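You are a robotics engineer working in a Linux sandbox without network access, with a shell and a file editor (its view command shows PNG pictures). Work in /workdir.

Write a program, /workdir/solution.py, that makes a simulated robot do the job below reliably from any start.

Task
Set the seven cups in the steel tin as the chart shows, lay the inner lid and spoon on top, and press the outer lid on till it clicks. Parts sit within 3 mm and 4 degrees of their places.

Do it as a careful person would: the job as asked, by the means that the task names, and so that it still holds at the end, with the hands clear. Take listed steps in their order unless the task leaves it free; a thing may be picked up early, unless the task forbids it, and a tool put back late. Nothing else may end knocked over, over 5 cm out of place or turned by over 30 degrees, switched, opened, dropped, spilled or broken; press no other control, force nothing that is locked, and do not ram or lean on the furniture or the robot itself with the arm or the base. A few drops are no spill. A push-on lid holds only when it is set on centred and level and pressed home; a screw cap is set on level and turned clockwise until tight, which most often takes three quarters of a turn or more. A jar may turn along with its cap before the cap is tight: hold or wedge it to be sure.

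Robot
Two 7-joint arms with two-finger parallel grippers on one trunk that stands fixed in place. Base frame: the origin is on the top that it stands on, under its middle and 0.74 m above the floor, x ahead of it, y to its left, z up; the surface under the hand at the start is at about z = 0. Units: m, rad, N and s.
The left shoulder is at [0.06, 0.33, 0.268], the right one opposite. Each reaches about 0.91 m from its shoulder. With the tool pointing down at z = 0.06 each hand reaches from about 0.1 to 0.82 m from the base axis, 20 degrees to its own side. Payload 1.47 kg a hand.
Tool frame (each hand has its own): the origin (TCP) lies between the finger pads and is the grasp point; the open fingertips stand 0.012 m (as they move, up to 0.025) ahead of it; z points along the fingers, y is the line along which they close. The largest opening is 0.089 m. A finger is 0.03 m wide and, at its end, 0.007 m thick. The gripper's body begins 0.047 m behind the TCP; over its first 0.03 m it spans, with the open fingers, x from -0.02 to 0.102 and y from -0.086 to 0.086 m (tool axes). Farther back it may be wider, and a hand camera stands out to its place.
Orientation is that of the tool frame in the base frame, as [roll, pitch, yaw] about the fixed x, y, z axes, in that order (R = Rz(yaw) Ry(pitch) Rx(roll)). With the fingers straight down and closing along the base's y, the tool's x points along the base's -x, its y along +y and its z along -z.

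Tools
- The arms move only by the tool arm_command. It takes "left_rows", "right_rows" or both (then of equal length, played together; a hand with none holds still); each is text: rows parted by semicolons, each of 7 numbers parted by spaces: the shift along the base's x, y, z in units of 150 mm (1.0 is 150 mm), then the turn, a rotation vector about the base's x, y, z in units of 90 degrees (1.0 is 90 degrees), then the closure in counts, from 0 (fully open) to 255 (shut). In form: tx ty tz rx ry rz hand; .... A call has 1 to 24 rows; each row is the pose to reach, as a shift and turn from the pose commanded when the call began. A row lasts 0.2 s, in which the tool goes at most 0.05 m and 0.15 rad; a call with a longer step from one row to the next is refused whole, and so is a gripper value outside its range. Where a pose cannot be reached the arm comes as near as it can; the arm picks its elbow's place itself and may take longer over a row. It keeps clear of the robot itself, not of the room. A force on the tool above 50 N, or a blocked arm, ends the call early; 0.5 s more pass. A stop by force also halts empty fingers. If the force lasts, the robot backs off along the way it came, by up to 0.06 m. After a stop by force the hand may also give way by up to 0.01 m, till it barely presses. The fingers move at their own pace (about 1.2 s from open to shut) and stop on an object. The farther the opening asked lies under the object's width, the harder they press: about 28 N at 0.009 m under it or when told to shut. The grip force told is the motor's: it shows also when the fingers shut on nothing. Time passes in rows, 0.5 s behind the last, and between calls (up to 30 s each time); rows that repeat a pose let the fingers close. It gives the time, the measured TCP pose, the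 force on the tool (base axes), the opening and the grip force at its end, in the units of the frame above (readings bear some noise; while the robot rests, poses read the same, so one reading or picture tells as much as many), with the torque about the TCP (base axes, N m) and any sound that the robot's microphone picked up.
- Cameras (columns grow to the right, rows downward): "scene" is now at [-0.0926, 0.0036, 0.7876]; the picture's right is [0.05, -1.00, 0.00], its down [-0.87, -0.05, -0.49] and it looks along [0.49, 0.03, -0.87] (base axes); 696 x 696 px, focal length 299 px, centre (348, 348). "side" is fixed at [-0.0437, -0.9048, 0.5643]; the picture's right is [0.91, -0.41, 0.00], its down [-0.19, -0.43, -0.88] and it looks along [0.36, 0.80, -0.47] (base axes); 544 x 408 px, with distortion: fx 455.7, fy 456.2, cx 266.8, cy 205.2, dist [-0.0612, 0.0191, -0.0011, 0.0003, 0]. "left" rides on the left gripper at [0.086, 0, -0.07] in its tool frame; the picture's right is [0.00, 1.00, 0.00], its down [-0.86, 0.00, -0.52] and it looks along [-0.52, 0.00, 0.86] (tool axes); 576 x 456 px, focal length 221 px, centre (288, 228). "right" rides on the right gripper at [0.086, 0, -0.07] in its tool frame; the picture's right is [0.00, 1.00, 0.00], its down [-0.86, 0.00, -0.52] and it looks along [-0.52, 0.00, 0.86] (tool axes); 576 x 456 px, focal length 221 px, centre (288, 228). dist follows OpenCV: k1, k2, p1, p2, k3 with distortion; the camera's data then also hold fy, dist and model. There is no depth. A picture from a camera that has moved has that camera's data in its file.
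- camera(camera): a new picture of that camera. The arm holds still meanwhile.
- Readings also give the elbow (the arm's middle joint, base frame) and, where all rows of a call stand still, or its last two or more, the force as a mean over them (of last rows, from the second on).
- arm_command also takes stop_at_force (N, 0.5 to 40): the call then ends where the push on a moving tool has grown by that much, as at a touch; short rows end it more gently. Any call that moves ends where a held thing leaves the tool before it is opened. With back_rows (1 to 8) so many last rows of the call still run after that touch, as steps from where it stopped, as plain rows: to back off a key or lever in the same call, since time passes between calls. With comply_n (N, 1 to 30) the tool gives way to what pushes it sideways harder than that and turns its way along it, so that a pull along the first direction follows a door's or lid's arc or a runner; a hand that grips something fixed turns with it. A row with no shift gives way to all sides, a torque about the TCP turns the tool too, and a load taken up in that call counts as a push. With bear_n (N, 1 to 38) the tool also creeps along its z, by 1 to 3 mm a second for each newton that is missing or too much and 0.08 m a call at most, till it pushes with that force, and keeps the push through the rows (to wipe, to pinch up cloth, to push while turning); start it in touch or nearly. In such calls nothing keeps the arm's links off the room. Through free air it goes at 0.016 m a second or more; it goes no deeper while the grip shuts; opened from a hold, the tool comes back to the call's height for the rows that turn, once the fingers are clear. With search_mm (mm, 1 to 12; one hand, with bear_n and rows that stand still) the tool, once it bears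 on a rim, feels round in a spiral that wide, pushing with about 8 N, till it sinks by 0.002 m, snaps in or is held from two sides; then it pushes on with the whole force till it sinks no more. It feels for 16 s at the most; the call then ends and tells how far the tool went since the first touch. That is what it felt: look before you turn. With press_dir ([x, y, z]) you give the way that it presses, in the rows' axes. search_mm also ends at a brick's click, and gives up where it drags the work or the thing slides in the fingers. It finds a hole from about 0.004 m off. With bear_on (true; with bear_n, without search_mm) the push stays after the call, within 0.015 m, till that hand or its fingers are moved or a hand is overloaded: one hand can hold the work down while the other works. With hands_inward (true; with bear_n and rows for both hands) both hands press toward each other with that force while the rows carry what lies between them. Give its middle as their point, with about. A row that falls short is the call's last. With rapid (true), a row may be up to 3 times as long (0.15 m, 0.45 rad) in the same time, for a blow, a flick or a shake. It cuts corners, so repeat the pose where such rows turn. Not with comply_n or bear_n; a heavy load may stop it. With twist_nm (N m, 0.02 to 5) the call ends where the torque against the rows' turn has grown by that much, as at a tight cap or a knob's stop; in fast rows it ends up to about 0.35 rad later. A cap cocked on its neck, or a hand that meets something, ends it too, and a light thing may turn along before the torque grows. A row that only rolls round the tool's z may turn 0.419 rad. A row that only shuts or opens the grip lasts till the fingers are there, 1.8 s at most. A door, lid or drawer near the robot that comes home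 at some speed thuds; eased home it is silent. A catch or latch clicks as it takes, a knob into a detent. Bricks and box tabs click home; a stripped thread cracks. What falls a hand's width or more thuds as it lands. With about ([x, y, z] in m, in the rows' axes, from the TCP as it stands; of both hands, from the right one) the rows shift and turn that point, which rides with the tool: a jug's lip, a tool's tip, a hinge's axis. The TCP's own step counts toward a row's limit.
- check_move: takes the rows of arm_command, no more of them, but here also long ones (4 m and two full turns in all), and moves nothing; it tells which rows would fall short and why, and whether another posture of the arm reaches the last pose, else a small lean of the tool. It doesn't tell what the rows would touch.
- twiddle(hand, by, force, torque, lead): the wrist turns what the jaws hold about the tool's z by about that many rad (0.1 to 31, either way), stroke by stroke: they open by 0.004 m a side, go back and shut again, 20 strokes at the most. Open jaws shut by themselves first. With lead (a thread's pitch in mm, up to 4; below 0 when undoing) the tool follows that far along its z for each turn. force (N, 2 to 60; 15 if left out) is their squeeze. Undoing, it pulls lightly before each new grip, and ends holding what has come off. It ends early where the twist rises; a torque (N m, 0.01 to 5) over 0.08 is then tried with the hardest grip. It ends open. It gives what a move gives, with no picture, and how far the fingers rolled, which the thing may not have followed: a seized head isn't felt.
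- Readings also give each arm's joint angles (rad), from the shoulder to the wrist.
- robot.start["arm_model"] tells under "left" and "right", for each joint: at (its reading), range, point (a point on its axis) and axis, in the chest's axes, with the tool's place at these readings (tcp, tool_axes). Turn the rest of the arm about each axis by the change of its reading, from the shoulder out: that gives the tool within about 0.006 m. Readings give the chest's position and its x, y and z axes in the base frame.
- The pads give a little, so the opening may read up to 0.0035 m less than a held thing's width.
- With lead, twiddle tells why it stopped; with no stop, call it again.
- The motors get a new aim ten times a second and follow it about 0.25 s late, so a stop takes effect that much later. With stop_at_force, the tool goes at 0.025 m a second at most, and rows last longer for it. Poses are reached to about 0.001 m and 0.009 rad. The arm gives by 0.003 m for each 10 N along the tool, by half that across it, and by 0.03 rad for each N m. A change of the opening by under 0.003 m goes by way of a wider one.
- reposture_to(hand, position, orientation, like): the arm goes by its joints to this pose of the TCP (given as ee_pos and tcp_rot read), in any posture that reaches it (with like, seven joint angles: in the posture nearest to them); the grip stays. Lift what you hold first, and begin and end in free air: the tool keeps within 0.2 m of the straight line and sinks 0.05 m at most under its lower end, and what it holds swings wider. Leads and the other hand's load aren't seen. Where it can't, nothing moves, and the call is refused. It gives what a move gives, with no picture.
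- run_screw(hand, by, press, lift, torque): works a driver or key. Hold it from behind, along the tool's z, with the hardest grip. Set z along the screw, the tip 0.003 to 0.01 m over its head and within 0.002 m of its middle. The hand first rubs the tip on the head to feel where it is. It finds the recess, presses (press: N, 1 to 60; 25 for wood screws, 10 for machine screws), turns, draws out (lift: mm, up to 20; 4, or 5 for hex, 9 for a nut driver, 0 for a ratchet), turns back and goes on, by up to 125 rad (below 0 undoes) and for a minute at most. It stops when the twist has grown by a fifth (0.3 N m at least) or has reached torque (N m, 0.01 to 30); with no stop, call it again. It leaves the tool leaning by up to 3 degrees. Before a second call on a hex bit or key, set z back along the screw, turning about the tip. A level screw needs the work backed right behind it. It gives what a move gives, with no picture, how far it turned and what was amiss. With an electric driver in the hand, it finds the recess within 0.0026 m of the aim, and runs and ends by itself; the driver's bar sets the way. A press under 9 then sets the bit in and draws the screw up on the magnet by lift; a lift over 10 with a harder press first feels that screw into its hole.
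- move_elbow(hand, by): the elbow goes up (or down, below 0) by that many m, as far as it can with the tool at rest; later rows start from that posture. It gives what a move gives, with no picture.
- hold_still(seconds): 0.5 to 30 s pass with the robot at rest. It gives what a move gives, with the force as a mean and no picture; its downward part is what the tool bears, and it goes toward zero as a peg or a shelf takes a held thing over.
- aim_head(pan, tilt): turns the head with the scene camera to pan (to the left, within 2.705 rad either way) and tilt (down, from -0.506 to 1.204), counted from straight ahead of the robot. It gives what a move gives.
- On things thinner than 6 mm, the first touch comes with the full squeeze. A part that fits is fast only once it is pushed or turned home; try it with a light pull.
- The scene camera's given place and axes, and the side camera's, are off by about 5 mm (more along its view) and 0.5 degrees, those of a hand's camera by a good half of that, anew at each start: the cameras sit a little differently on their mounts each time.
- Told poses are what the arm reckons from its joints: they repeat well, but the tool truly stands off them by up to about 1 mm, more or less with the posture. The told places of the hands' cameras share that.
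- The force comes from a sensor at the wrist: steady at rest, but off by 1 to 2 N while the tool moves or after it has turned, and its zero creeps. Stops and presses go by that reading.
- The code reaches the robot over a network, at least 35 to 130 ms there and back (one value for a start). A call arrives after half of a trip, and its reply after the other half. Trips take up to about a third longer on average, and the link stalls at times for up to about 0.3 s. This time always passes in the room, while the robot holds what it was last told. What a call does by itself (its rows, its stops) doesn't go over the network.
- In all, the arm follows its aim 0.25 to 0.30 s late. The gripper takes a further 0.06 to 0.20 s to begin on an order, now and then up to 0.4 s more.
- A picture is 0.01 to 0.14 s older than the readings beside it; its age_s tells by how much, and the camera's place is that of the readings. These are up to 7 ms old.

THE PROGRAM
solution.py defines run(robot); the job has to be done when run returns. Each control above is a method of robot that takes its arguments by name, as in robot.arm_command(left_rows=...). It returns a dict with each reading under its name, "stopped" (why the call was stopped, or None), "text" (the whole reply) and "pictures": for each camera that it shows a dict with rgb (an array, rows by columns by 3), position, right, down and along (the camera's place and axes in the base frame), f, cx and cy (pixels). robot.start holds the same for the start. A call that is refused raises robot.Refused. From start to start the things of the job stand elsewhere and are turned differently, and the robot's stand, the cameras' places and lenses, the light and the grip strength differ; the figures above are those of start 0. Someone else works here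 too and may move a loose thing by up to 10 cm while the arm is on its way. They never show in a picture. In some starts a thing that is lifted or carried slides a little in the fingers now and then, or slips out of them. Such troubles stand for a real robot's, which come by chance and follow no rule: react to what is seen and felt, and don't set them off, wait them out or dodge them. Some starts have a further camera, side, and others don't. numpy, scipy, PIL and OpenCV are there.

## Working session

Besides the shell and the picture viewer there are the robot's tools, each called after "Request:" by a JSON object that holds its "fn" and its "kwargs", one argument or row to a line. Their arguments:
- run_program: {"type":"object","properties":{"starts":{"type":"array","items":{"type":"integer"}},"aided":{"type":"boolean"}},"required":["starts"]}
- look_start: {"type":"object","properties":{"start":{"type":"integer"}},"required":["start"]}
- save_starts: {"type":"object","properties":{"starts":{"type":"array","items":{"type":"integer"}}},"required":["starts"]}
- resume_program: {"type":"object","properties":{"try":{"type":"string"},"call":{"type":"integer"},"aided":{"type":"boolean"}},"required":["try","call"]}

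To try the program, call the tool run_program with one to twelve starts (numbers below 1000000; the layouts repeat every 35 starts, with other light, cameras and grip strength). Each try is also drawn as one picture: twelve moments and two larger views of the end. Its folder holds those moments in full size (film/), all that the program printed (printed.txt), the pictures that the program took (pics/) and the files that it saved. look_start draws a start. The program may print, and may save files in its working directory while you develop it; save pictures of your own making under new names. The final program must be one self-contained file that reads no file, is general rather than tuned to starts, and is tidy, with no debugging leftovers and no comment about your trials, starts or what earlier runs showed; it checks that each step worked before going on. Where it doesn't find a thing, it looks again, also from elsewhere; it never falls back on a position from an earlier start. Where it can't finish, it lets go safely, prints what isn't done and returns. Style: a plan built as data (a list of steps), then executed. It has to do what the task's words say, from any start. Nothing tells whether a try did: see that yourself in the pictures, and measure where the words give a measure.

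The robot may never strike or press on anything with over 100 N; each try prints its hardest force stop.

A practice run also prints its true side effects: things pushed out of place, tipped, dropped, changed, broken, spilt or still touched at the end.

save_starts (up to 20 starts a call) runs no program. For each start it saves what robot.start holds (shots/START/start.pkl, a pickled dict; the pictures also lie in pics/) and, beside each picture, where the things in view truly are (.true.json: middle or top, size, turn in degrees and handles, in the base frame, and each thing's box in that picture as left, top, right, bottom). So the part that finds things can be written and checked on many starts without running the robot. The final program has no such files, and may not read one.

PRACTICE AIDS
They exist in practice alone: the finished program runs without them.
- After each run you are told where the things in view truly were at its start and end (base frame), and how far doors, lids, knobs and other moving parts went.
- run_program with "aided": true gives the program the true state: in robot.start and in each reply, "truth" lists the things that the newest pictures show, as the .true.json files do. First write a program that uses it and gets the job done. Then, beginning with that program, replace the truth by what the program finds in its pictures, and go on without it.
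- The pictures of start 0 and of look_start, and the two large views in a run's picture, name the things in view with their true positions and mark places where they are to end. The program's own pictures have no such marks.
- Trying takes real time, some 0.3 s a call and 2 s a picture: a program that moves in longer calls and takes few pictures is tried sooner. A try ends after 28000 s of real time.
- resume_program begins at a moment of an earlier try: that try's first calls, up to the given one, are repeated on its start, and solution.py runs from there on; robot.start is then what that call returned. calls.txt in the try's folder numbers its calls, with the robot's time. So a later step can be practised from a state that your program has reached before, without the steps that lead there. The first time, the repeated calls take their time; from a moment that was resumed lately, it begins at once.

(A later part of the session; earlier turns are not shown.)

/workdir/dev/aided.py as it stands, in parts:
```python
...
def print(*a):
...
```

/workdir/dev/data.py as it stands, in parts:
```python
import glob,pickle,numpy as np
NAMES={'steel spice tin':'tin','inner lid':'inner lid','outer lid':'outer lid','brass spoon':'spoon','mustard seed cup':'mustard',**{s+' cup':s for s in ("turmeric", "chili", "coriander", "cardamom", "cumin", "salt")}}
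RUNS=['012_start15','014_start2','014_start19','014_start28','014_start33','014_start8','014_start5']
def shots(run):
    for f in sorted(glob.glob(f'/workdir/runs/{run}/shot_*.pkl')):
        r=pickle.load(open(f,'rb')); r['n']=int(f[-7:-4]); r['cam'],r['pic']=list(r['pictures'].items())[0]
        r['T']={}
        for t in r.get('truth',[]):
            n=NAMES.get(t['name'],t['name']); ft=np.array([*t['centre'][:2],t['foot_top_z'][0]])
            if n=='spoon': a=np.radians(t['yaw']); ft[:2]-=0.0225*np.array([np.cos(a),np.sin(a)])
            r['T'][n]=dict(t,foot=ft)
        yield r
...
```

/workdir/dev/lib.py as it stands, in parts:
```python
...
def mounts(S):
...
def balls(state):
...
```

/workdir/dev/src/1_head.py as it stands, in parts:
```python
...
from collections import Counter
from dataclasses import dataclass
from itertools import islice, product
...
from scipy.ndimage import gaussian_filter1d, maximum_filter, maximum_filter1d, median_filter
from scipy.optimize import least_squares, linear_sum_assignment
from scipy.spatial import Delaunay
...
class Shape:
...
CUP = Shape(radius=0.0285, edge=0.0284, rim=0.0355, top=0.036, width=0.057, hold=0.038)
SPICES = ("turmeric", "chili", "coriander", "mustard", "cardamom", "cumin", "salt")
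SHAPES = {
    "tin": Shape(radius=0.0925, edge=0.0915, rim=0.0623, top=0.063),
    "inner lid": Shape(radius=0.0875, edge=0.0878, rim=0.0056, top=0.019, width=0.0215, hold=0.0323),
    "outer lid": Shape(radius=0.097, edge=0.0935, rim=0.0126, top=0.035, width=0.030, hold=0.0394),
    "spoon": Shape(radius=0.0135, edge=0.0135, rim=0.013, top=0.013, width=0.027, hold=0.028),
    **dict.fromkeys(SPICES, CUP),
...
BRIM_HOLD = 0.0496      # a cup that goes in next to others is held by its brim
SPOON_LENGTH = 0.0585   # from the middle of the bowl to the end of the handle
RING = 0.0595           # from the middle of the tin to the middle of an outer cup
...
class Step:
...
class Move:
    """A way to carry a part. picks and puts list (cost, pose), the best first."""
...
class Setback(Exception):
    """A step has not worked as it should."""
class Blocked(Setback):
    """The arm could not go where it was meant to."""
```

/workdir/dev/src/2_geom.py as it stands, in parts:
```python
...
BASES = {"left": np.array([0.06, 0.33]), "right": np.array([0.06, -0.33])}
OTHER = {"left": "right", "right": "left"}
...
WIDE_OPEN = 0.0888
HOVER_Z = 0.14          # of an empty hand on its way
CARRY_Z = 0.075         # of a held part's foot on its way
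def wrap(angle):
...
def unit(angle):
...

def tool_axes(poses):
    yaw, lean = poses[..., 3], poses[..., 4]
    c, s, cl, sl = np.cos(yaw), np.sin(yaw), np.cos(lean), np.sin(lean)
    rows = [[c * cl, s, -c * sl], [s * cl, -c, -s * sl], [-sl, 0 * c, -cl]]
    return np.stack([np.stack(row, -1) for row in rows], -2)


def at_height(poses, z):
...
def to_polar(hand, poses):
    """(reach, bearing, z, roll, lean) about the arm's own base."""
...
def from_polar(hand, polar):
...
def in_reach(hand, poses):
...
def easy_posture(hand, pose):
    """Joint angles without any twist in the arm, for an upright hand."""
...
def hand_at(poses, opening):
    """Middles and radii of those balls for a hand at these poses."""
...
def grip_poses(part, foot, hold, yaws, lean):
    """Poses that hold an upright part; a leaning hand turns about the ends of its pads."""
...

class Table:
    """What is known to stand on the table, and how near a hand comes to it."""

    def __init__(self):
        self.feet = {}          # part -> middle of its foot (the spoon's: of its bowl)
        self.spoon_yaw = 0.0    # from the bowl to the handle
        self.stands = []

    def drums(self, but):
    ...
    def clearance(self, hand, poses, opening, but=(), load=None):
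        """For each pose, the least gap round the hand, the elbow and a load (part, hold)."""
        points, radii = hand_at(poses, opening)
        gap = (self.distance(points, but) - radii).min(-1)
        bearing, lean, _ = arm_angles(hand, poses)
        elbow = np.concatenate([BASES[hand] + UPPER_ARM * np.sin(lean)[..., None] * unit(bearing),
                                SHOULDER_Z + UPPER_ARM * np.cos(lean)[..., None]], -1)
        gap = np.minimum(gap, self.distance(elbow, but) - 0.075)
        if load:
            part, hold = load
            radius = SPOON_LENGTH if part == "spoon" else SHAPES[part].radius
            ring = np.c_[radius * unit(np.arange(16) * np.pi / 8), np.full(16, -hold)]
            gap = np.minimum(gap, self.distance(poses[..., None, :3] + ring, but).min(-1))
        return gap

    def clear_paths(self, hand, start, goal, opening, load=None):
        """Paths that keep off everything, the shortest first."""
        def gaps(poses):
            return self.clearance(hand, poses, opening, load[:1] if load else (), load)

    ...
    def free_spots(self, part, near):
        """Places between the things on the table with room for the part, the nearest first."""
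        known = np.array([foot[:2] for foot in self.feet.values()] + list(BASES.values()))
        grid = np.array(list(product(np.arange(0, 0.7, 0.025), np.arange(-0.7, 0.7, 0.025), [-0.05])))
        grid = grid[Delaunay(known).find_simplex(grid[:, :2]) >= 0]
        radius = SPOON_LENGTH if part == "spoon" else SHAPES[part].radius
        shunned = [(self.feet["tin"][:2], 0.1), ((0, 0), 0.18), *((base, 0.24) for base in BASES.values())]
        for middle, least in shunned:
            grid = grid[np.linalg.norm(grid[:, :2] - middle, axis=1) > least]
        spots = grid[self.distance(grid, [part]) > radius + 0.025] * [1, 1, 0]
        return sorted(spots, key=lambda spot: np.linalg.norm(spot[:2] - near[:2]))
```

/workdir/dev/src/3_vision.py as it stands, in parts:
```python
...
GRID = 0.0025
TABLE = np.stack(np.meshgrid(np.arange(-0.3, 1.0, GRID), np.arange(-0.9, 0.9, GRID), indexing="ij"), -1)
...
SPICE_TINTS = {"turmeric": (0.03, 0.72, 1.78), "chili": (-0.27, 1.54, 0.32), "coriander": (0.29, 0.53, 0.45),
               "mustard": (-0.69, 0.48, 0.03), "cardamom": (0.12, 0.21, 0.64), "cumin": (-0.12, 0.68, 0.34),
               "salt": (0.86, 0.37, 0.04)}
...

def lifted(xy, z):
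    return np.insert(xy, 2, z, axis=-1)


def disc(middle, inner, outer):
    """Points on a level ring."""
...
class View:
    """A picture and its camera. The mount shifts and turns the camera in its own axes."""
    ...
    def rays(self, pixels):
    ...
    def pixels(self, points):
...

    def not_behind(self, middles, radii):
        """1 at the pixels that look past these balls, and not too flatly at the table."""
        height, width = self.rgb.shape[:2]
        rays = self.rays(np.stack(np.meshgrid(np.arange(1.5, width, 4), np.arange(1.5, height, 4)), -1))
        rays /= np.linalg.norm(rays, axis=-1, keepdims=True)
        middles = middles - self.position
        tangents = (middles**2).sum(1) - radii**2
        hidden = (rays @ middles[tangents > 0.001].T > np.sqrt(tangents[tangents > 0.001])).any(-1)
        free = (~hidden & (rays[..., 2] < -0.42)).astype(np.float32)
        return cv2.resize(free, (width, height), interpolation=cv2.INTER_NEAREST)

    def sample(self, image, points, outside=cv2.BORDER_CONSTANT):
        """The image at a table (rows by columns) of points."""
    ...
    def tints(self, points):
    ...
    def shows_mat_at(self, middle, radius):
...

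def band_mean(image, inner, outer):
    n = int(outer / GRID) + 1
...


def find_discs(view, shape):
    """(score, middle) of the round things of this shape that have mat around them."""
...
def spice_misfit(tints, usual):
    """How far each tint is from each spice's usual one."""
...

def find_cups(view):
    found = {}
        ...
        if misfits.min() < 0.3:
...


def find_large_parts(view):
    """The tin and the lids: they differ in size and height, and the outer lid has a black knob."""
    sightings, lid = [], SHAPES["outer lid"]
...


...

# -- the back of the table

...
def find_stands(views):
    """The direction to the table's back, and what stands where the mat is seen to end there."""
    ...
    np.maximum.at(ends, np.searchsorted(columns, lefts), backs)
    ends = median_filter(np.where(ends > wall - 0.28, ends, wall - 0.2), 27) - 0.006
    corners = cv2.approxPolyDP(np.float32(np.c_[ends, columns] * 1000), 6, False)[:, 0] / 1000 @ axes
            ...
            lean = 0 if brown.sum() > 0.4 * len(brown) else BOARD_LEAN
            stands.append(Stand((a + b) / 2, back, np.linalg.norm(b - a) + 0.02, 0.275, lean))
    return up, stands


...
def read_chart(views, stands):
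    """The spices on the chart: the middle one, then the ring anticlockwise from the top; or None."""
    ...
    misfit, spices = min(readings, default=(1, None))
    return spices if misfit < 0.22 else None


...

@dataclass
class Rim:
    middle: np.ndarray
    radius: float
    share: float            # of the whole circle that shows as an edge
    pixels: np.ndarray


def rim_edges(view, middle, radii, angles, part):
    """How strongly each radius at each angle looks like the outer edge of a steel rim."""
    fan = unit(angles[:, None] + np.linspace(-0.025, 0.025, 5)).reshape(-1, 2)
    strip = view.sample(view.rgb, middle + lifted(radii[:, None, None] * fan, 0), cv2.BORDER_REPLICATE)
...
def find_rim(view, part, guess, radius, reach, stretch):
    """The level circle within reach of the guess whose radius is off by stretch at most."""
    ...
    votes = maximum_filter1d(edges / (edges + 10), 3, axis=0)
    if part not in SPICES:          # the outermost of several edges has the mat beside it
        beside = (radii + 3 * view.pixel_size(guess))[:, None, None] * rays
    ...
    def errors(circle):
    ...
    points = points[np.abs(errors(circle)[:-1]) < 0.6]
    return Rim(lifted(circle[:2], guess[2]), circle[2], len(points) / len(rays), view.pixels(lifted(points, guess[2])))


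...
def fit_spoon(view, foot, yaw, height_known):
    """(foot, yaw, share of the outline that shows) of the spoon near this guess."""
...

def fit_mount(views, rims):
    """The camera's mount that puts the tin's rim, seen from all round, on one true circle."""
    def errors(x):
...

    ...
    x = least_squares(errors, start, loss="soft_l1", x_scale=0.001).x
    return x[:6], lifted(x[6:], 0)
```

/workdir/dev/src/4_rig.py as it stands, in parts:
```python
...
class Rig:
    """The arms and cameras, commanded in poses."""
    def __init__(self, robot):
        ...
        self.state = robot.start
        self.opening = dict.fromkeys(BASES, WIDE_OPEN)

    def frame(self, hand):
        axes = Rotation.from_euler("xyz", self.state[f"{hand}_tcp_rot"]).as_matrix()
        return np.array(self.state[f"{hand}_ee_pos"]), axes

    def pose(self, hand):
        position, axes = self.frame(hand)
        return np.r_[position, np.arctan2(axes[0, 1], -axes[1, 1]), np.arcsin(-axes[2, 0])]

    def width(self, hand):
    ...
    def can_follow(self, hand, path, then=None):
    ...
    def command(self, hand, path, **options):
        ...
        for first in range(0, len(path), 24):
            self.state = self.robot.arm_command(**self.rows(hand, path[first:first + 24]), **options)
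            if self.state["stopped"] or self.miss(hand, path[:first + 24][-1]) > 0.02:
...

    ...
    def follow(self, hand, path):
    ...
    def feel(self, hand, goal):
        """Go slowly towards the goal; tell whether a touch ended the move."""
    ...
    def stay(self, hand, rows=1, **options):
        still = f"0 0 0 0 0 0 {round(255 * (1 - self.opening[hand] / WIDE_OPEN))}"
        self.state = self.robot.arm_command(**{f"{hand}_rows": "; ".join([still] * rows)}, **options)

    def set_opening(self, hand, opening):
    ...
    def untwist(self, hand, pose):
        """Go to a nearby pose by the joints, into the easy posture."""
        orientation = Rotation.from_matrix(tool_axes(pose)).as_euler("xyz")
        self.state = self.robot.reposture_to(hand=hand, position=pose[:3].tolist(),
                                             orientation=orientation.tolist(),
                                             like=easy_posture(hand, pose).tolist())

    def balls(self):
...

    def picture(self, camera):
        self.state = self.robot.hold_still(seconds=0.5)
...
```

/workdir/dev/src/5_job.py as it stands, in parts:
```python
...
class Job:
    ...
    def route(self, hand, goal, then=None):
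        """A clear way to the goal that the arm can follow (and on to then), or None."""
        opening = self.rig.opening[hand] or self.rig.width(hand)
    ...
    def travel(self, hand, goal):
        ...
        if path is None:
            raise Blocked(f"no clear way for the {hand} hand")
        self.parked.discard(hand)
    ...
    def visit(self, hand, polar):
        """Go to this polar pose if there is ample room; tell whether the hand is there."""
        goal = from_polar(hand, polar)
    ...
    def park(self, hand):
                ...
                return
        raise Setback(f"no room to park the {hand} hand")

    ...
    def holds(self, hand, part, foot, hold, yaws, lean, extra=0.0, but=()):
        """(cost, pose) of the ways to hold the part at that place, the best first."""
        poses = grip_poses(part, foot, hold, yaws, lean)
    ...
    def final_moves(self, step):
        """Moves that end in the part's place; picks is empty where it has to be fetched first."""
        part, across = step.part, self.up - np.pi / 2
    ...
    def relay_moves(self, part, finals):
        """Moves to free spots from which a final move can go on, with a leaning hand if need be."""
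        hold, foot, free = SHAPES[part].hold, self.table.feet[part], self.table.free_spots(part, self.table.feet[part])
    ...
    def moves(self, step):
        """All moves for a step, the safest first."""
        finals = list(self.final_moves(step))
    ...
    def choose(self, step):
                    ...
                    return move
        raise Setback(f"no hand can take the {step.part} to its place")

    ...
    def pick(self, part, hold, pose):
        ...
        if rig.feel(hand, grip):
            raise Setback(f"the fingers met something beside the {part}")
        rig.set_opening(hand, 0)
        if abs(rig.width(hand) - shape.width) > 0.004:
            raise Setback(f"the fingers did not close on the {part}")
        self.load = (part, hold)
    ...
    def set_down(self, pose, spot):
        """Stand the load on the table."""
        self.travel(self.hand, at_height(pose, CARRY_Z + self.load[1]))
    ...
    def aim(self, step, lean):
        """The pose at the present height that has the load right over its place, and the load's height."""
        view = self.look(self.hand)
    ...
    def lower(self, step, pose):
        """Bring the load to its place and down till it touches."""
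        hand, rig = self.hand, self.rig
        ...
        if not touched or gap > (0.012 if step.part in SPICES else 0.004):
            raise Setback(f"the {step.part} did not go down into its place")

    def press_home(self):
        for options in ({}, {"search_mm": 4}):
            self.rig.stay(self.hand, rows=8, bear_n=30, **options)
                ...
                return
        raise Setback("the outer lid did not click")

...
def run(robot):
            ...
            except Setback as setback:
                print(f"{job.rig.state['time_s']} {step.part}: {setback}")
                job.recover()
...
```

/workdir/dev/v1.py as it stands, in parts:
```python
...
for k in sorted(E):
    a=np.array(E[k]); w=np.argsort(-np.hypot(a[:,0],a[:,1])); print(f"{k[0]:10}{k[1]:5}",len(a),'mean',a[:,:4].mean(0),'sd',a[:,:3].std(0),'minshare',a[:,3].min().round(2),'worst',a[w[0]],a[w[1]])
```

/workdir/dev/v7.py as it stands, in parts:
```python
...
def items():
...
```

```bash
cd /workdir/dev && sed -i 's/np.linalg.norm(b - a) + 0.02, 0.275, lean/np.linalg.norm(b - a) + (0.16 if lean else 0.02), 0.275, lean/; s/if misfit < 0.22 else None/if misfit < 0.2 else None/' src/3_vision.py && cat > v12.py <<'E'
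from lib import *
rng=np.random.default_rng(0); import collections
E=collections.defaultdict(list)
for run in RUNS:
    S=list(shots(run)); M=mounts(S); app=None; prev=None
    for r in S:
        load=r['load'] and r['load'][0]
        if r['cam']=='scene' or r['where'] not in('pick','aim','pack'): continue
        v=View(r['pic'],M[r['cam']],balls(r['state'])); pose=np.array(r['state'][r['cam']+'_ee_pos']); u=v.position[:2]-pose[:2]; u/=np.linalg.norm(u); R=np.array([u,[-u[1],u[0]]])*1000
        def tin():
            g=r['T']['tin']['foot']+[0,0,.0623]; rim=find_rim(v,'tin',g+np.r_[rng.uniform(-.002,.002,2),0],.0915,.005,.001); return (rim.middle-g)[:2]
        tag=[RUNS.index(run),r['n']]
        if r['where']=='pack' and not load and 'tin' in r['T'] and r['T'].get('outer lid',r['T']['tin'])['foot'][2]<.01: lasttin=tin()
        t=r['T'].get('spoon')
        if t and np.linalg.norm((t['foot']-pose)[:2])<.03 and (load=='spoon' or not load) and not(r['T'].get('outer lid',t)['foot'][2]>.05):
            g=t['foot']+np.r_[rng.uniform(-.005,.005,2),rng.uniform(-.004,.004) if load else 0]; y=np.radians(t['yaw'])
            f,yaw,sh=fit_spoon(v,g,y+rng.uniform(-.15,.15),not load); e=f-t['foot']; e[:2]+=.0225*(unit(yaw)-unit(y))
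            if r['where']!='pick': e[:2]-=tin()
            E['spoon',r['where'],bool(load)].append([*R@e[:2],e[2]*1000,np.degrees(wrap(yaw-y)),sh,*tag])
        if load and load!='spoon' and load in r['T']:
            sh=SHAPES[load]; c=r['T'][load]['foot']+[0,0,sh.rim]
            if prev!=load or c[2]-sh.rim<.002: app=find_rim(v,load,c+np.r_[rng.uniform(-.003,.003,2),0],sh.edge,.006,.0015).radius
            if r['where']=='aim':
                te=lasttin if 'lid' in load else tin()
                rim=find_rim(v,load,c+rng.uniform(-.003,.003,3),sh.edge,.009,.1*sh.edge)
                for name,edge in(('abs',sh.edge),('diff',app)):
                    e=v.position+(rim.middle-v.position)*edge/rim.radius-c
                    E['cup' if load in SPICES and load!='salt' else load,name].append([*R@(e[:2]-te),e[2]*1000,0,rim.share,*tag])
        prev=load
for k in sorted(E):
    a=np.array(E[k]); w=np.argsort(-np.hypot(a[:,0],a[:,1])); print(*k,len(a),'mean',a[:,:4].mean(0),'sd',a[:,:4].std(0),'minshare',a[:,4].min().round(2),'worst',a[w[0]])
E
./py v12.py
```

```text
cup abs 86 mean [-0.18  0.05 -0.06  0.  ] sd [0.71 0.56 0.5  0.  ] minshare 0.83 worst [ 2.12 -0.61  1.29  0.    0.99  2.   43.  ]
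cup diff 86 mean [-0.07  0.05  0.03  0.  ] sd [0.68 0.56 0.54 0.  ] minshare 0.83 worst [ 2.02 -0.61  1.2   0.    0.99  2.   43.  ]
inner lid abs 14 mean [-0.46 -0.02  0.95  0.  ] sd [0.43 0.64 0.39 0.  ] minshare 0.72 worst [ 0.19 -1.34  0.54  0.    0.81  6.   83.  ]
inner lid diff 14 mean [-0.56 -0.02  0.84  0.  ] sd [0.67 0.64 0.53 0.  ] minshare 0.72 worst [-1.82 -0.55  0.34  0.    0.72  5.   78.  ]
outer lid abs 16 mean [ 0.53 -0.1   0.79  0.  ] sd [1.02 0.81 0.64 0.  ] minshare 0.49 worst [  2.6   -1.53   2.15   0.     0.5    6.   105.  ]
outer lid diff 16 mean [ 0.6  -0.1   0.88  0.  ] sd [0.88 0.81 0.66 0.  ] minshare 0.49 worst [  2.6   -1.53   2.15   0.     0.5    6.   105.  ]
salt abs 14 mean [-0.69  0.25  0.3   0.  ] sd [1.02 0.5  0.55 0.  ] minshare 0.72 worst [-2.38 -0.04 -0.65  0.    0.77  5.   52.  ]
salt diff 14 mean [-0.    0.25  0.97  0.  ] sd [1.93 0.5  1.37 0.  ] minshare 0.72 worst [ 4.18  0.98  3.99  0.    0.75  2.   57.  ]
spoon aim True 14 mean [-0.91 -0.3   0.16 -1.39] sd [2.6  0.71 3.92 5.84] minshare 0.45 worst [ -9.54   0.87 -12.55 -22.41   0.45   5.    86.  ]
spoon pack False 7 mean [-0.47 -0.09  0.    0.14] sd [0.36 0.6  0.   0.36] minshare 1.0 worst [-0.1  -1.27  0.    0.33  1.    6.   91.  ]
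spoon pick False 16 mean [-0.22 -0.18  0.    0.12] sd [0.81 0.63 0.   0.43] minshare 0.98 worst [ 1.67 -0.17  0.    0.02  1.    1.   81.  ]
spoon pick True 16 mean [-1.22 -0.17 -0.27  0.23] sd [1.36 0.51 0.74 0.44] minshare 0.53 worst [-4.66  0.38 -1.39  0.6   0.55  5.   84.  ]
```

```bash
cd /workdir/dev && python - <<'E'
p='src/3_vision.py'; s=open(p).read()
a=s.index('def find_cups'); b=s.index('# -- the back of the table')
s=s[:a]+'''def cup_spice(view, middle):
    """The spice whose colour shows there, or None."""
    misfits = spice_misfit(np.median(view.tints(disc(middle, 0.003, 0.015)), axis=(0, 1)), SPICE_TINTS)
    return SPICES[misfits.argmin()] if misfits.min() < 0.33 else None


def has_black_knob(view, middle):
    """Whether the disc that shows there is plain steel with the outer lid's knob on it."""
    lid = SHAPES["outer lid"]
    middle = view.points(view.pixels(middle), lid.rim)
    knob = view.tints(disc(lifted(middle[:2], lid.top), 0.002, 0.024))
    around = view.tints(disc(middle, 0.04, 0.075))
    return np.percentile(around[..., 2], 85) < 0.3 and np.percentile(knob[..., 0], 15) < np.median(around[..., 0]) - 0.42


def find_spoon(view, z):
    """Sightings of yellow things of the spoon's size that lie at the height z."""
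    red, green, blue = np.moveaxis(view.sample(view.rgb * view.open[..., None], lifted(TABLE, z + 0.009)), -1, 0)
    brass = (red > 1.6 * blue + 5) & (green > 1.25 * blue) & (red > green)
    brass = cv2.morphologyEx(brass.astype(np.uint8), cv2.MORPH_CLOSE, np.ones((3, 3)))
    _, labels, stats, _ = cv2.connectedComponentsWithStats(brass)
    for label in np.flatnonzero(np.abs(stats[:, cv2.CC_STAT_AREA] * GRID**2 - 0.0011) < 0.0006):
        xy = TABLE[labels == label]
        axis = np.linalg.svd(xy - xy.mean(0), full_matrices=False)[2][0]
        axis *= np.sign((((xy - xy.mean(0)) @ axis)**3).sum())
        along = (xy - xy.mean(0)) @ axis
        bowl = lifted(xy.mean(0) + axis * (along.min() + 0.012), z + 0.009)
        on_mat = view.sample(view.mat, disc(bowl, 0.02, 0.028)).mean() > 0.4
        yellow = np.median(view.tints(disc(bowl, 0.002, 0.009))[..., 2]) > 0.7
        if 0.057 < np.ptp(along) < 0.088 and yellow and (on_mat or z > 0):
            yield Sighting("spoon", lifted(bowl[:2], z), 1, np.arctan2(axis[1], axis[0]))


def find_parts(view):
    """Sightings of all the parts that stand on the mat, the surest first."""
    sightings = list(find_spoon(view, 0))
    sightings += [Sighting(cup_spice(view, middle), middle * (1, 1, 0), score) for score, middle in find_discs(view, CUP)]
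    for part in ("tin", "inner lid", "outer lid"):
        sightings += [Sighting(part, middle * (1, 1, 0), score) for score, middle in find_discs(view, SHAPES[part])
                      if view.sample(view.open, disc(middle, 0, 0.015)).all()
                      and has_black_knob(view, middle) == (part == "outer lid")]
    return sorted((sighting for sighting in sightings if sighting.part), key=lambda sighting: -sighting.score)


def find_in_tin(view, part, tin, z):
    """Sightings of a part that has come to lie in the tin with its foot at the height z."""
    if part == "spoon":
        return [spoon for spoon in find_spoon(view, z) if np.linalg.norm((spoon.foot - tin)[:2]) < 0.09]
    if part not in SPICES:
        return [Sighting(part, lifted(tin[:2], z), 1)]
    feet = lifted(TABLE[np.linalg.norm(TABLE - tin[:2], axis=-1) < 0.064], z)
    marks = disc(np.array([0, 0, CUP.rim]), 0.008, 0.024).reshape(-1, 3)
    misfits = spice_misfit(view.tints(feet[:, None] + marks), SPICE_TINTS)[..., SPICES.index(part)]
    return [Sighting(part, feet[np.minimum(misfits, 0.4).mean(1).argmin()], 1)]


'''+s[b:]
s=s.replace('''def band_mean(''','''@dataclass
class Sighting:
    part: str
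    foot: np.ndarray
    score: float
    yaw: float = 0.0


def band_mean(''')
s=s.replace("median_filter(np.where(ends > wall - 0.28, ends, wall - 0.2), 27) - 0.006","median_filter(np.where(ends > wall - 0.28, ends, wall - 0.2), 27) - 0.01")
s=s.replace("    if part not in SPICES:          # the outermost","    if part not in SPICES or part == \"salt\":        # the outermost")
s=s.replace("""    return Rim(lifted(circle[:2], guess[2]), circle[2], len(points) / len(rays), view.pixels(lifted(points, guess[2])))
""","""    middle = lifted(circle[:2], guess[2])
    in_view = view.sample(view.open, middle + lifted(circle[2] * rays[None], 0)).sum()
    return Rim(middle, circle[2], len(points) / max(in_view, len(rays) / 2), view.pixels(lifted(points, guess[2])))
""").replace("# of the whole circle that shows as an edge","# of the circle in view that shows as an edge")
s=s.replace('''def fit_mount(views, rims):
    """The camera's mount that puts the tin's rim, seen from all round, on one true circle."""''','''def fit_mount(views, rims):
    """The camera's mount that puts the tin's rim, seen from all round, on one circle; its middle; the misfit."""''')
s=s.replace("    return x[:6], lifted(x[6:], 0)","    return x[:6], x[6:], np.abs(errors(x)).mean()")
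open(p,'w').write(s)

p='src/1_head.py'; s=open(p).read()
s=s.replace('''@dataclass
class Stand:''','''@dataclass
class Load:
    """A part in the fingers."""
    part: str
    hold: float           # height of the TCP above its foot
    grasp: np.ndarray = None    # its foot in the tool frame
    turn: float = 0.0     # from the hand's yaw to the spoon's handle


@dataclass
class Stand:''').replace("import least_squares, linear_sum_assignment","import least_squares, linear_sum_assignment")
open(p,'w').write(s)

p='src/2_geom.py'; s=open(p).read()
s=s.replace('''        self.spoon_yaw = 0.0    # from the bowl to the handle
        self.stands = []
''','''        self.doubts = {}        # part -> how far off that may be
        self.spoon_yaw = 0.0    # from the bowl to the handle
        self.stands = []

    def put(self, part, foot, doubt, yaw=None):
        self.feet[part], self.doubts[part] = foot, doubt
        if part == "spoon" and yaw is not None:
            self.spoon_yaw = yaw

    def taken(self, part, foot):
        """Whether another part is known to stand where this one would."""
        return any(np.linalg.norm((foot - there)[:2]) < 0.6 * (SHAPES[part].radius + SHAPES[other].radius)
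                   for other, there in self.feet.items() if other != part)
''')
s=s.replace("the elbow and a load (part, hold).","the elbow and a load.")
s=s.replace('''            part, hold = load
            radius = SPOON_LENGTH if part == "spoon" else SHAPES[part].radius
            ring = np.c_[radius * unit(np.arange(16) * np.pi / 8), np.full(16, -hold)]
''','''            ring = lifted(room_for(load.part) * unit(np.arange(16) * np.pi / 8), -load.hold)
''').replace("load[:1] if load else ()","[load.part] if load else []")
s=s.replace('''        radius = SPOON_LENGTH if part == "spoon" else SHAPES[part].radius
''','').replace("> radius + 0.025]","> room_for(part) + 0.025]")
s=s.replace('''class Table:''','''def room_for(part):
    return SPOON_LENGTH if part == "spoon" else SHAPES[part].radius


class Table:''')
s=s.replace('''def tool_axes(''','''def lifted(xy, z):
    return np.insert(xy, 2, z, axis=-1)


def tool_axes(''')
s=s.replace('''        shunned = [(self.feet["tin"][:2], 0.1), ((0, 0), 0.18), *((base, 0.24) for base in BASES.values())]
''','''        shunned = [((0, 0), 0.18), *((base, 0.24) for base in BASES.values())]
        shunned += [(self.feet["tin"][:2], 0.1)] if "tin" in self.feet else []
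''')
open(p,'w').write(s)
p='src/3_vision.py'; s=open(p).read()
s=s.replace('''def lifted(xy, z):
    return np.insert(xy, 2, z, axis=-1)


''','')
open(p,'w').write(s)

p='src/4_rig.py'; s=open(p).read()
s=s.replace('''        self.opening = dict.fromkeys(BASES, WIDE_OPEN)
''','''        self.opening = dict.fromkeys(BASES, WIDE_OPEN)
        self.mounts = dict.fromkeys(("scene", *BASES), np.zeros(6))

    def call(self, control, **arguments):
        try:
            self.state = control(**arguments)
        except self.robot.Refused as refusal:
            raise Blocked(str(refusal)) from None
''')
s=s.replace("self.state = self.robot.arm_command(**self.rows","self.call(self.robot.arm_command, **self.rows").replace("self.state = self.robot.arm_command(**{f","self.call(self.robot.arm_command, **{f")
s=s.replace('''        self.state = self.robot.reposture_to(hand=hand, position=pose[:3].tolist(),
                                             orientation=orientation.tolist(),
                                             like=easy_posture(hand, pose).tolist())
''','''        self.call(self.robot.reposture_to, hand=hand, position=pose[:3].tolist(),
                  orientation=orientation.tolist(), like=easy_posture(hand, pose).tolist())
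''')
s=s[:s.index("    def picture(self")]+'''    def view(self, reply, camera):
        return View(reply["pictures"][camera], self.mounts[camera], self.balls())

    def look(self, camera):
        self.call(self.robot.hold_still, seconds=0.5)
        return self.view(self.robot.camera(camera=camera), camera)
'''
open(p,'w').write(s)
E
cp src/5_job.py 5_job_old.txt; cat > src/5_scout.py <<'E'


# ---------------------------------------------------------------- getting about and looking

PARKING = {"left": ((0.36, 1.2, 0.22), (0.3, 1.9, 0.22), (0.26, 0, 0.36), (0.26, -0.35, 0.36)),
           "right": ((0.34, -2.0, 0.22), (0.3, -1.2, 0.22), (0.26, 0, 0.36), (0.26, 0.35, 0.36))}
LOOKOUTS = [(hand, (reach, bearing * (1 if hand == "right" else -1), 0.25, roll, 0))
            for reach, roll in ((0.3, 0), (0.45, 0), (0.3, 1.6)) for hand in ("right", "left")
            for bearing in (-0.5, 0.3, 1.1, 1.8, -1.3)]
INNER_DISC = Shape(radius=0.0875, edge=0.0845, rim=0.003, top=0.019)    # what shows of the inner lid in the tin


class Scout:
    """Moves the hands through free air and keeps track of what stands where."""

    def __init__(self, robot):
        self.rig = Rig(robot)
        self.table = Table()
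        self.hand = "right"     # the working hand
        self.parked = set()
        self.load = None
        self.packed = []        # the parts that are in their places
        self.up = 0.0           # direction in the tin that is up on the chart
        self.chart = None
        self.overviews = []

    def route(self, hand, goal, then=None):
        """A clear way to the goal that the arm can follow (and on to then), or None."""
        opening = self.rig.opening[hand] or self.rig.width(hand)
        paths = self.table.clear_paths(hand, self.rig.pose(hand), goal, opening, self.load)
        return next((path for path in islice(paths, 3) if self.rig.can_follow(hand, path, then)), None)

    def travel(self, hand, goal):
        path = self.route(hand, goal)
        if path is None:
            raise Blocked(f"no clear way for the {hand} hand")
        self.parked.discard(hand)
        self.rig.follow(hand, path)

    def visit(self, hand, polar):
        """Go to this polar pose if there is ample room; tell whether the hand is there."""
        goal = from_polar(hand, polar)
        try:
            if self.table.clearance(hand, goal, WIDE_OPEN) > 0.025:
                self.travel(hand, goal)
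                return True
        except Blocked:
            pass
        return False

    def park(self, hand):
        if hand in self.parked:
            return
        if not any(self.visit(hand, (*place, 0, 0)) for place in PARKING[hand]):
            raise Setback(f"no room to park the {hand} hand")
        self.rig.untwist(hand, self.rig.pose(hand))
        self.parked.add(hand)

    def work_with(self, hand):
        self.park(OTHER[hand])
        self.hand = hand

    def rise(self, z):
        pose = self.rig.pose(self.hand)
        if pose[2] < z:
            self.rig.move(self.hand, at_height(pose, z), 0.015)

    def note(self, view):
        """Take in where the loose parts stand in this view, and which have gone."""
        table = self.table
        loose = set(SHAPES) - set(self.packed) - {self.load and self.load.part}
        for part in loose & set(table.feet):
            shape, foot = SHAPES[part], table.feet[part]
            if view.doubt(foot) < shape.edge and view.shows_mat_at(foot + (0, 0, shape.rim), shape.edge):
                del table.feet[part]
        for sighting in find_parts(view):
            part, foot, doubt = sighting.part, sighting.foot, view.doubt(sighting.foot)
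            if part in loose and not table.taken(part, foot):
                loose.remove(part)
                if (part not in table.feet or doubt < table.doubts[part]
                        or np.linalg.norm(foot - table.feet[part]) > 2 * doubt):
                    table.put(part, foot, doubt, sighting.yaw)

    def measure(self, view, part):
        """Make the part's place exact from a near view. It is forgotten if it does not show there."""
        foot, yaw, shows = self.table.feet.pop(part, None), None, False
        if foot is not None and part == "spoon":
            foot, yaw, share = fit_spoon(view, foot, self.table.spoon_yaw, height_known=True)
            shows = share > 0.7
        elif foot is not None:
            shape = INNER_DISC if part == "inner lid" and foot[2] > 0 else SHAPES[part]
            rim = find_rim(view, part, foot + (0, 0, shape.rim), shape.edge, 0.009, 0.001)
            foot = rim.middle - (0, 0, shape.rim)
            shows = rim.share > 0.4 and (part not in SPICES or cup_spice(view, rim.middle) == part)
        if not shows:
            raise Setback(f"the {part} does not show where it should")
        self.table.put(part, foot, 0.001, yaw)

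    def overview(self, view):
        """Take in a wide view: the parts, what stands at the back, and the chart."""
        self.note(view)
        if self.chart is None or len(self.overviews) < 8:
            self.overviews.append(view)
            self.up, self.table.stands = find_stands(self.overviews)
            self.chart = read_chart(self.overviews, self.table.stands)

    def search(self, found):
        """Look from ever other places till found() holds; tell whether it does."""
        for hand, polar in LOOKOUTS:
            if found():
                return True
            self.work_with(hand)
            if self.visit(hand, polar):
                self.overview(self.rig.look(hand))
                self.overview(self.rig.look("scene"))
        return found()

    def draw_in(self):
        """Bring both hands up and back, and the arms into their easy postures."""
        for hand in BASES:
            polar = to_polar(hand, self.rig.pose(hand))
            polar[[0, 2]] = min(polar[0], 0.32), 0.3
            self.rig.move(hand, from_polar(hand, polar))
        for hand in BASES:
            bearing = to_polar(hand, self.rig.pose(hand))[1]
            self.rig.untwist(hand, from_polar(hand, [0.3, bearing, 0.3, 0, 0]))

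    def calibrate(self, hand):
        """Find how the hand's camera sits, by turning the hand above the tin; tell whether that worked."""
        tin = SHAPES["tin"]
        self.work_with(hand)
        reach, bearing, *_ = to_polar(hand, np.r_[self.table.feet["tin"], 0, 0])
        views = [self.rig.look(hand) for roll in (-2.1, -0.7, 0.7, 2.1)
                 if self.visit(hand, (np.clip(reach, 0.235, 0.68), bearing, HOVER_Z + 0.01, roll, 0))]
        for view in views:
            self.note(view)
        if len(views) < 2 or "tin" not in self.table.feet:
            return False
        middle = self.table.feet["tin"][:2]
        for reach, stretch in ((0.016, 0.005), (0.004, 0.002)):
            rims = [find_rim(view, "tin", lifted(middle, tin.rim), tin.edge, reach, stretch) for view in views]
            mount, middle, misfit = fit_mount(views, rims)
        if min(rim.share for rim in rims) < 0.5 or misfit > 0.4:
            return False
        self.rig.mounts[hand] = mount
        self.table.put("tin", lifted(middle, 0), 0.001)
        return True

    def survey(self):
        """Find all the parts, read the chart and calibrate the hands' cameras."""
        self.overviews = [self.rig.view(self.rig.robot.start, camera) for camera in BASES]
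        self.overview(self.rig.view(self.rig.robot.start, "scene"))
        self.draw_in()
        self.overview(self.rig.look("scene"))
        for hand in BASES:
            self.park(hand)
            self.overview(self.rig.look(hand))
        self.overview(self.rig.look("scene"))
        for hand in BASES:
            if not any(self.search(lambda: "tin" in self.table.feet) and self.calibrate(hand) for _ in range(3)):
                raise Setback(f"the {hand} camera could not be checked against the tin")
        self.overview(self.rig.look("scene"))
        if not self.search(lambda: self.chart and len(self.table.feet) == len(SHAPES)):
            missing = set(SHAPES) - set(self.table.feet) or ["chart"]
            raise Setback("not found: " + ", ".join(missing))
E
rm src/5_job.py; cat > src/6_job.py <<'E'


# ---------------------------------------------------------------- the job

ALL_YAWS = np.radians(np.arange(0, 360, 7.5))
LEANS = (0, 0.15, -0.15, 0.3, -0.3, 0.45, -0.45, 0.6, -0.6, 0.75)
SPOON_TURNS = np.array([0, 0.25, -0.25, 0.5, -0.5])
SLACK = 0.018           # how much wider than a part the fingers come down round it
TIGHT_SLACK = 0.007     # the same inside the tin
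TRIES = 7               # for each step


def opening_for(part, foot):
    return SHAPES[part].width + (TIGHT_SLACK if foot[2] > 0 else SLACK)


class Job(Scout):
    """Carries the parts to their places."""

    def __init__(self, robot):
        super().__init__(robot)
        self.blocked = Counter()    # (hand, part, lean) -> how often that went wrong
        self.done = []              # the steps that are done

    # -- choosing hand and grip

    def place_of(self, step):
        axes = unit(np.array([self.up, self.up + np.pi / 2]))
        return lifted(self.table.feet["tin"][:2] + step.offset @ axes, step.height)

    def holds(self, hand, part, foot, hold, yaws, lean, extra=0.0):
        """(cost, pose) of the ways to hold the part at that place, the best first."""
        poses = grip_poses(part, foot, hold, yaws, lean)
        approach = np.stack([at_height(poses, z) for z in np.linspace(poses[0, 2], HOVER_Z, 6)])
        opening = opening_for(part, foot)
        gap = self.table.clearance(hand, approach, opening, [part, *self.packed]).min(0)
        points, radii = hand_at(poses, opening)
        other_arm = (np.linalg.norm(points[..., :2] - BASES[OTHER[hand]], axis=-1) - radii).min(-1)
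        reach, _, _, roll, _ = to_polar(hand, poses).T
        usable = in_reach(hand, approach).all(0) & (gap > 0.002) & (np.abs(roll) < 2.65)
        cost = (extra + self.blocked[hand, part, lean] + abs(lean) + reach + 0.02 * roll**4
                + 40 * np.clip(0.15 - other_arm, 0, None)
                + 60 * np.clip(0.02 - gap, 0, None) + 400 * np.clip(0.008 - gap, 0, None))
        return [(cost[k], poses[k]) for k in np.argsort(cost) if usable[k]]

    def final_moves(self, step):
        """Moves that end in the part's place; picks is empty where it has to be fetched first."""
        part, foot, place = step.part, self.table.feet[step.part], self.place_of(step)
        if part == "spoon":     # its handle stays on the camera's side of the fingers
            yaws = [([self.table.spoon_yaw + turn], [self.up - np.pi / 2 + turn], 2 * abs(turn)) for turn in SPOON_TURNS]
        elif any(step.offset):  # the fingers close along the ring
            along_ring = self.up + np.arctan2(*step.offset[::-1]) + np.array([0, np.pi])
            yaws = [(along_ring if foot[2] > 0 else ALL_YAWS, along_ring, 0)]
        else:
            yaws = [(ALL_YAWS, ALL_YAWS, 0)]
        for hand, lean, (pick_yaws, put_yaws, extra) in product(BASES, LEANS[:3], yaws):
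            puts = self.holds(hand, part, place, step.hold, put_yaws, lean,
                              extra + 15 * abs(lean) + 0.3 * (hand != self.hand))
            if puts:
                yield Move(hand, step.hold, self.holds(hand, part, foot, step.hold, pick_yaws, lean), puts)

    def relay_moves(self, part, finals):
        """Moves to free spots from which a final move can go on, with a leaning hand if need be."""
        hold, foot = SHAPES[part].hold, self.table.feet[part]
        free = self.table.free_spots(part, foot)
        yaws = [(ALL_YAWS, ALL_YAWS[::3])]
        if part == "spoon":
            yaws = [(self.table.spoon_yaw + flip + SPOON_TURNS, self.up - np.pi / 2 + flip + SPOON_TURNS)
                    for flip in (0, np.pi)]
        for hand, lean, (pick_yaws, put_yaws) in product(BASES, LEANS, yaws):
            picks = self.holds(hand, part, foot, hold, pick_yaws, lean)
            for last in BASES if picks else ():
                near = (spot for spot in free if max(np.linalg.norm(spot[:2] - BASES[arm]) for arm in (hand, last)) < 0.62)
                for spot in islice(near, 0, 9, 4):
                    puts = self.holds(hand, part, spot, hold, put_yaws, lean)
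                    yield from (Move(hand, hold, picks, puts, spot, Move(last, final.hold, [], final.puts))
                                for final in finals if puts and final.hand == last)

    def moves(self, step):
        """All moves for a step, the safest first."""
        finals = list(self.final_moves(step))
        direct = sorted((move for move in finals if move.picks), key=lambda move: move.cost)
        yield from (move for move in direct if move.cost < 2.2)
        yield from sorted([*direct, *self.relay_moves(step.part, finals)], key=lambda move: move.cost)

    def reachable(self, hand, ways):
        """Whether the arm can come to one of these poses; ways is cut down till that is its first."""
        self.work_with(hand)
        while ways and self.route(hand, at_height(ways[0][1], HOVER_Z), ways[0][1]) is None:
            ways[:] = [way for way in ways if abs(wrap(way[1][3] - ways[0][1][3])) > 0.35]
        return bool(ways)

    def choose(self, step):
        for move in self.moves(step):
            needs = [(move.then.hand, move.then.puts)] if move.then else []
            needs += [(move.hand, move.puts), (move.hand, move.picks)]
            if all(ways for _, ways in needs) and all(self.reachable(*need) for need in needs):
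                ends = [at_height(ways[0][1], CARRY_Z + move.hold) for ways in (move.picks, move.puts)]
                carries = self.table.clear_paths(move.hand, *ends, SHAPES[step.part].width, Load(step.part, move.hold))
                if next(carries, None) is not None:
                    return move
        raise Setback(f"no hand can take the {step.part} to its place")

    # -- handling

    def grip_at(self, part, hold, planned, turn):
        """The planned grip, moved to where the part is now known to stand."""
        foot = self.table.feet[part]
        yaw = self.table.spoon_yaw - turn if part == "spoon" else planned[3]
        ways = self.holds(self.hand, part, foot, hold, [yaw], planned[4])
        if not ways or np.linalg.norm((ways[0][1] - planned)[:2]) > 0.03 or abs(wrap(yaw - planned[3])) > 0.35:
            raise Setback(f"the {part} needs another grip where it stands")
        return ways[0][1]

    def pick(self, part, hold, planned):
        hand, rig, shape = self.hand, self.rig, SHAPES[part]
        rig.opening[hand] = opening_for(part, self.table.feet[part])
        turn = self.table.spoon_yaw - planned[3]
        self.travel(hand, at_height(planned, HOVER_Z))
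        view = rig.look(hand)
        self.note(view)
        self.measure(view, part)
        grip = self.grip_at(part, hold, planned, turn)
        above = min(self.table.feet[part][2] + shape.top + 0.04, HOVER_Z - 0.02)
        rig.move(hand, at_height(grip, above + 0.02), 0.02)
        rig.move(hand, at_height(grip, above), 0.01)
        self.measure(rig.look(hand), part)
        if rig.feel(hand, self.grip_at(part, hold, grip, turn)):
            raise Blocked(f"the fingers met something beside the {part}")
        rig.set_opening(hand, 0)
        if abs(rig.width(hand) - shape.width) > 0.004:
            raise Setback(f"the fingers did not close on the {part}")
        position, axes = rig.frame(hand)
        self.load = Load(part, hold, (self.table.feet[part] - position) @ axes * (1, 0, 1), turn)
        if abs(planned[4]) < 0.2:
            self.held(rig.look(hand), self.table.feet[part][2])
        rig.move(hand, rig.pose(hand) + [0, 0, 0.01, 0, 0], 0.005)
        self.rise(CARRY_Z + hold)
        self.check_grip()

    def check_grip(self):
        if self.rig.width(self.hand) < SHAPES[self.load.part].width - 0.008:
            raise Setback(f"the {self.load.part} has slipped out")

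    def held(self, view, height=None):
        """Foot and yaw of the load, which may have slid; height is that of its foot if it stands."""
        self.check_grip()
        load, shape = self.load, SHAPES[self.load.part]
        (position, axes), hand_yaw = self.rig.frame(self.hand), self.rig.pose(self.hand)[3]
        guess, yaw = position + axes @ load.grasp, hand_yaw + load.turn
        if height is not None:
            guess[2] = height
        if load.part == "spoon":
            foot, yaw, share = fit_spoon(view, guess, yaw, height is not None)
        else:
            stretch = 0.1 * shape.edge if height is None else 0.001
            rim = find_rim(view, load.part, guess + (0, 0, shape.rim), shape.edge, 0.011, stretch)
            foot, share = rim.middle - (0, 0, shape.rim), rim.share
            nearer = (view.position - rim.middle) * (1 - shape.edge / rim.radius)
            if height is None and (np.linalg.norm(foot - guess) > 0.0007 or np.linalg.norm(nearer) > 0.003):
                foot += nearer
        if share < 0.5:
            raise Setback(f"the {load.part} sits askew in the fingers")
        load.grasp, load.turn = (foot - position) @ axes, yaw - hand_yaw
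        return foot, yaw

    def release(self, foot):
        part, pose = self.load.part, self.rig.pose(self.hand)
        if not self.rig.state.get("heard"):
            self.rig.move(self.hand, pose + [0, 0, 0.001, 0, 0])
        self.rig.set_opening(self.hand, SHAPES[part].width + TIGHT_SLACK)
        self.table.put(part, foot, 0.02, pose[3] + self.load.turn)
        self.load = None
        self.rise(HOVER_Z)

    def set_down(self, pose, spot):
        """Stand the load on the table."""
        hand, rig, part = self.hand, self.rig, self.load.part
        self.travel(hand, at_height(pose, CARRY_Z + self.load.hold))
        rig.move(hand, at_height(pose, pose[2] + 0.05))
        self.check_grip()
        rig.feel(hand, pose - [0, 0, 0.015, 0, 0])
        self.check_grip()
        self.release(spot)
        self.note(rig.look(hand))

    def aim(self, step, lean):
        """The pose at the present height that has the load right over its place, and the load's height."""
        view = self.rig.look(self.hand)
        foot, yaw = self.held(view)
        if "lid" not in step.part:
            self.measure(view, "tin")
        pose = self.rig.pose(self.hand)
        pose[:2] += (self.place_of(step) - foot)[:2]
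        if step.part == "spoon":
            pose[3] += wrap(self.up - np.pi / 2 - yaw)
        pose[4] = lean
        return pose, foot[2]

    def lower(self, step, pose):
        """Bring the load to its place and down till it touches."""
        hand, rig = self.hand, self.rig
        self.travel(hand, at_height(pose, CARRY_Z + step.hold))
        for _ in range(4):
            pose, height = self.aim(step, pose[4])
            miss = np.linalg.norm(pose[:2] - rig.pose(hand)[:2])
            rig.move(hand, pose)
            if miss < 0.003:
                break
        entry = SHAPES["tin"].top + 0.004 if "lid" in step.part else 0.048
        for _ in range(3):
            if rig.feel(hand, at_height(pose, pose[2] - height + entry)):
                break
            pose, height = self.aim(step, pose[4])
            rig.move(hand, pose - [0, 0, 0.002, 0, 0])
            touched = rig.feel(hand, at_height(pose, pose[2] - height + step.height - 0.008))
            self.check_grip()
            gap = rig.pose(hand)[2] - (pose[2] - height) - step.height
            if touched and -0.005 < gap < (0.013 if step.hold == BRIM_HOLD else 0.004):
                return
            self.rise(pose[2] - height + entry + 0.005)
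        raise Setback(f"the {step.part} did not go down into its place")

    def press_home(self):
        for options in ({}, {"search_mm": 4}):
            self.rig.stay(self.hand, rows=8, bear_n=30, **options)
            if self.rig.state.get("heard"):
                return
        raise Setback("the outer lid did not click")

    def in_place(self, step):
        """Whether the part, as last measured, lies well enough in its place."""
        foot, place = self.table.feet[step.part], self.place_of(step)
        if step.part == "spoon":
            turn = wrap(self.table.spoon_yaw - self.up + np.pi / 2)
            if abs(turn) > 0.045 or np.linalg.norm(foot - place + lifted(0.0225 * turn * unit(self.up), 0)) > 0.002:
                return False
        hemmed_in = step.hold == BRIM_HOLD or "lid" in step.part
        return np.linalg.norm(foot - place) < (0.005 if hemmed_in else 0.0022)

    def carry(self, step):
        """Take the part to its place or, where that takes two moves, to a spot on the way."""
        move = self.choose(step)
        (_, pick), (_, put) = move.picks[0], move.puts[0]
        if move.spot is None and "lid" in step.part:    # the lid will hide the tin
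            self.travel(self.hand, at_height(put, HOVER_Z))
            self.measure(self.rig.look(self.hand), "tin")
        try:
            self.pick(step.part, move.hold, pick)
            if move.spot is not None:
                return self.set_down(put, move.spot)
            if "tin" not in self.table.feet:
                raise Setback("the tin has gone")
            self.lower(step, put)
        except Blocked:
            self.blocked[move.hand, step.part, pick[4]] += 1
            raise
        if step.part == "outer lid":
            self.press_home()
            self.packed.append(step.part)
        self.release(self.place_of(step))
        view = self.rig.look(self.hand)
        if step.part != "outer lid":
            self.measure(view, "tin")
        self.measure(view, step.part)

    # -- setbacks

    def let_go(self):
        """Get the hand up and empty; what it holds is stood on the table."""
        hand, rig, load = self.hand, self.rig, self.load
        if load and rig.width(hand) > SHAPES[load.part].width - 0.008 and rig.opening[hand] == 0:
            self.rise(CARRY_Z + load.hold)
            pose = rig.pose(hand)
            for spot in [*self.table.free_spots(load.part, pose)[:24:3], self.table.feet[load.part]]:
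                ways = self.holds(hand, load.part, spot, load.hold, ALL_YAWS, pose[4])
                if self.reachable(hand, ways):
                    return self.set_down(ways[0][1], spot)
            raise Setback(f"nowhere to stand the {load.part}")
        if load:
            del self.table.feet[load.part]
            self.load = None
        if rig.opening[hand] == 0:
            rig.set_opening(hand, min(rig.width(hand) + TIGHT_SLACK, WIDE_OPEN))
        self.rise(HOVER_Z)

    def look_in_tin(self, step):
        """Look whether the part has come to lie in the tin."""
        for hand, roll in product((self.hand, OTHER[self.hand]), (0, 1.5)):
            reach, bearing, *_ = to_polar(hand, np.r_[self.table.feet["tin"], 0, 0])
            self.work_with(hand)
            if step.part in self.table.feet or not self.visit(hand, (max(reach, 0.235), bearing, HOVER_Z, roll, 0)):
                continue
            view = self.rig.look(hand)
            for sighting in find_in_tin(view, step.part, self.table.feet["tin"], step.height):
                self.table.put(step.part, sighting.foot, 0.01, sighting.yaw)
                with suppress(Setback):
                    return self.measure(view, step.part)

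    def recover(self, step):
        """Empty the hand, and find the part and the tin again."""
        feet = self.table.feet
        self.let_go()
        self.note(self.rig.look(self.hand))
        self.note(self.rig.look("scene"))
        if step.part not in feet and self.search(lambda: "tin" in feet):
            self.look_in_tin(step)
        self.search(lambda: step.part in feet and "tin" in feet)

    def pack(self, step):
        """Do one step, trying again after setbacks; tell whether the part is in its place."""
        feet, upset = self.table.feet, False
        for _ in range(TRIES):
            try:
                if upset or not {step.part, "tin"} <= set(feet):
                    self.recover(step)
                    upset = False
                if not {step.part, "tin"} <= set(feet):
                    return False
                for done in self.done:
                    feet[done.part] = self.place_of(done)
                if step.part == "outer lid" or not self.in_place(step):
                    self.carry(step)
                if self.in_place(step):
                    self.packed.append(step.part)
                    self.done.append(step)
                    return True
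            except Setback as setback:
                print(f"{step.part}: {setback}")
                upset = True
            if step.part in self.packed:
                return True
        return False


def make_plan(chart):
    """The steps in the leaflet's order. chart lists the middle cup, then the ring anticlockwise from the top."""
    plan = [Step(chart[0], (0, 0), 0.004, CUP.hold)]
    for k in (0, 2, 4, 1, 3, 5):
        plan.append(Step(chart[1 + k], tuple(RING * unit(k * np.pi / 3)), 0.004, BRIM_HOLD if k % 2 else CUP.hold))
    return plan + [Step("inner lid", (0, 0), 0.040, SHAPES["inner lid"].hold),
                   Step("spoon", (-0.0495, 0.0225), 0.043, SHAPES["spoon"].hold),
                   Step("outer lid", (0, 0), 0.053, SHAPES["outer lid"].hold)]


def run(robot):
    job = Job(robot)
    try:
        job.survey()
    except Setback as setback:
        print(f"Nothing is packed: {setback}")
        return
    plan = make_plan(job.chart)
    while plan and job.pack(plan[0]):
        plan.pop(0)
    with suppress(Setback):
        job.let_go()
        job.park(job.hand)
    if plan:
        print("Not done:", ", ".join(step.part for step in plan))
E
sed -i 's/^from dataclasses import/from contextlib import suppress\nfrom dataclasses import/' src/1_head.py
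python - <<'E'
p='src/3_vision.py'; s=open(p).read()
s=s.replace('''    def not_behind(''','''    def doubt(self, point):
        """How far off a thing may be that is found there."""
        return 0.02 * np.linalg.norm(point - self.position)

    def not_behind(''')
open(p,'w').write(s)
E
cat > debug.py <<'E'


# ======== development only ========
import pickle, time, inspect, builtins, traceback
np.set_printoptions(precision=1, suppress=True, linewidth=170)
NAMES={'steel spice tin':'tin','inner lid':'inner lid','outer lid':'outer lid','brass spoon':'spoon','mustard seed cup':'mustard',**{s+' cup':s for s in SPICES}}
_n=[0]; _J=[None]; _last={}
def print(*a):
    with open('log.txt','a') as f: builtins.print(f"{_J[0].rig.state['time_s']:.0f} #{_n[0]-1}",*a,file=f)
def _foot(t):
    f=np.array([*t['centre'][:2],t['foot_top_z'][0]])
    if t['name']=='brass spoon': f[:2]-=0.0225*unit(np.radians(t['yaw']))
    return f
_init=Job.__init__
def _i(self,robot): _init(self,robot); _J[0]=self
Job.__init__=_i
_view=Rig.view
def _v(self,reply,camera):
    v=_view(self,reply,camera); J=_J[0]
    r=dict(pictures={camera:dict(reply['pictures'][camera])},truth=reply.get('truth',[]),state={k:x for k,x in self.state.items() if k not in('pictures','text','truth')},
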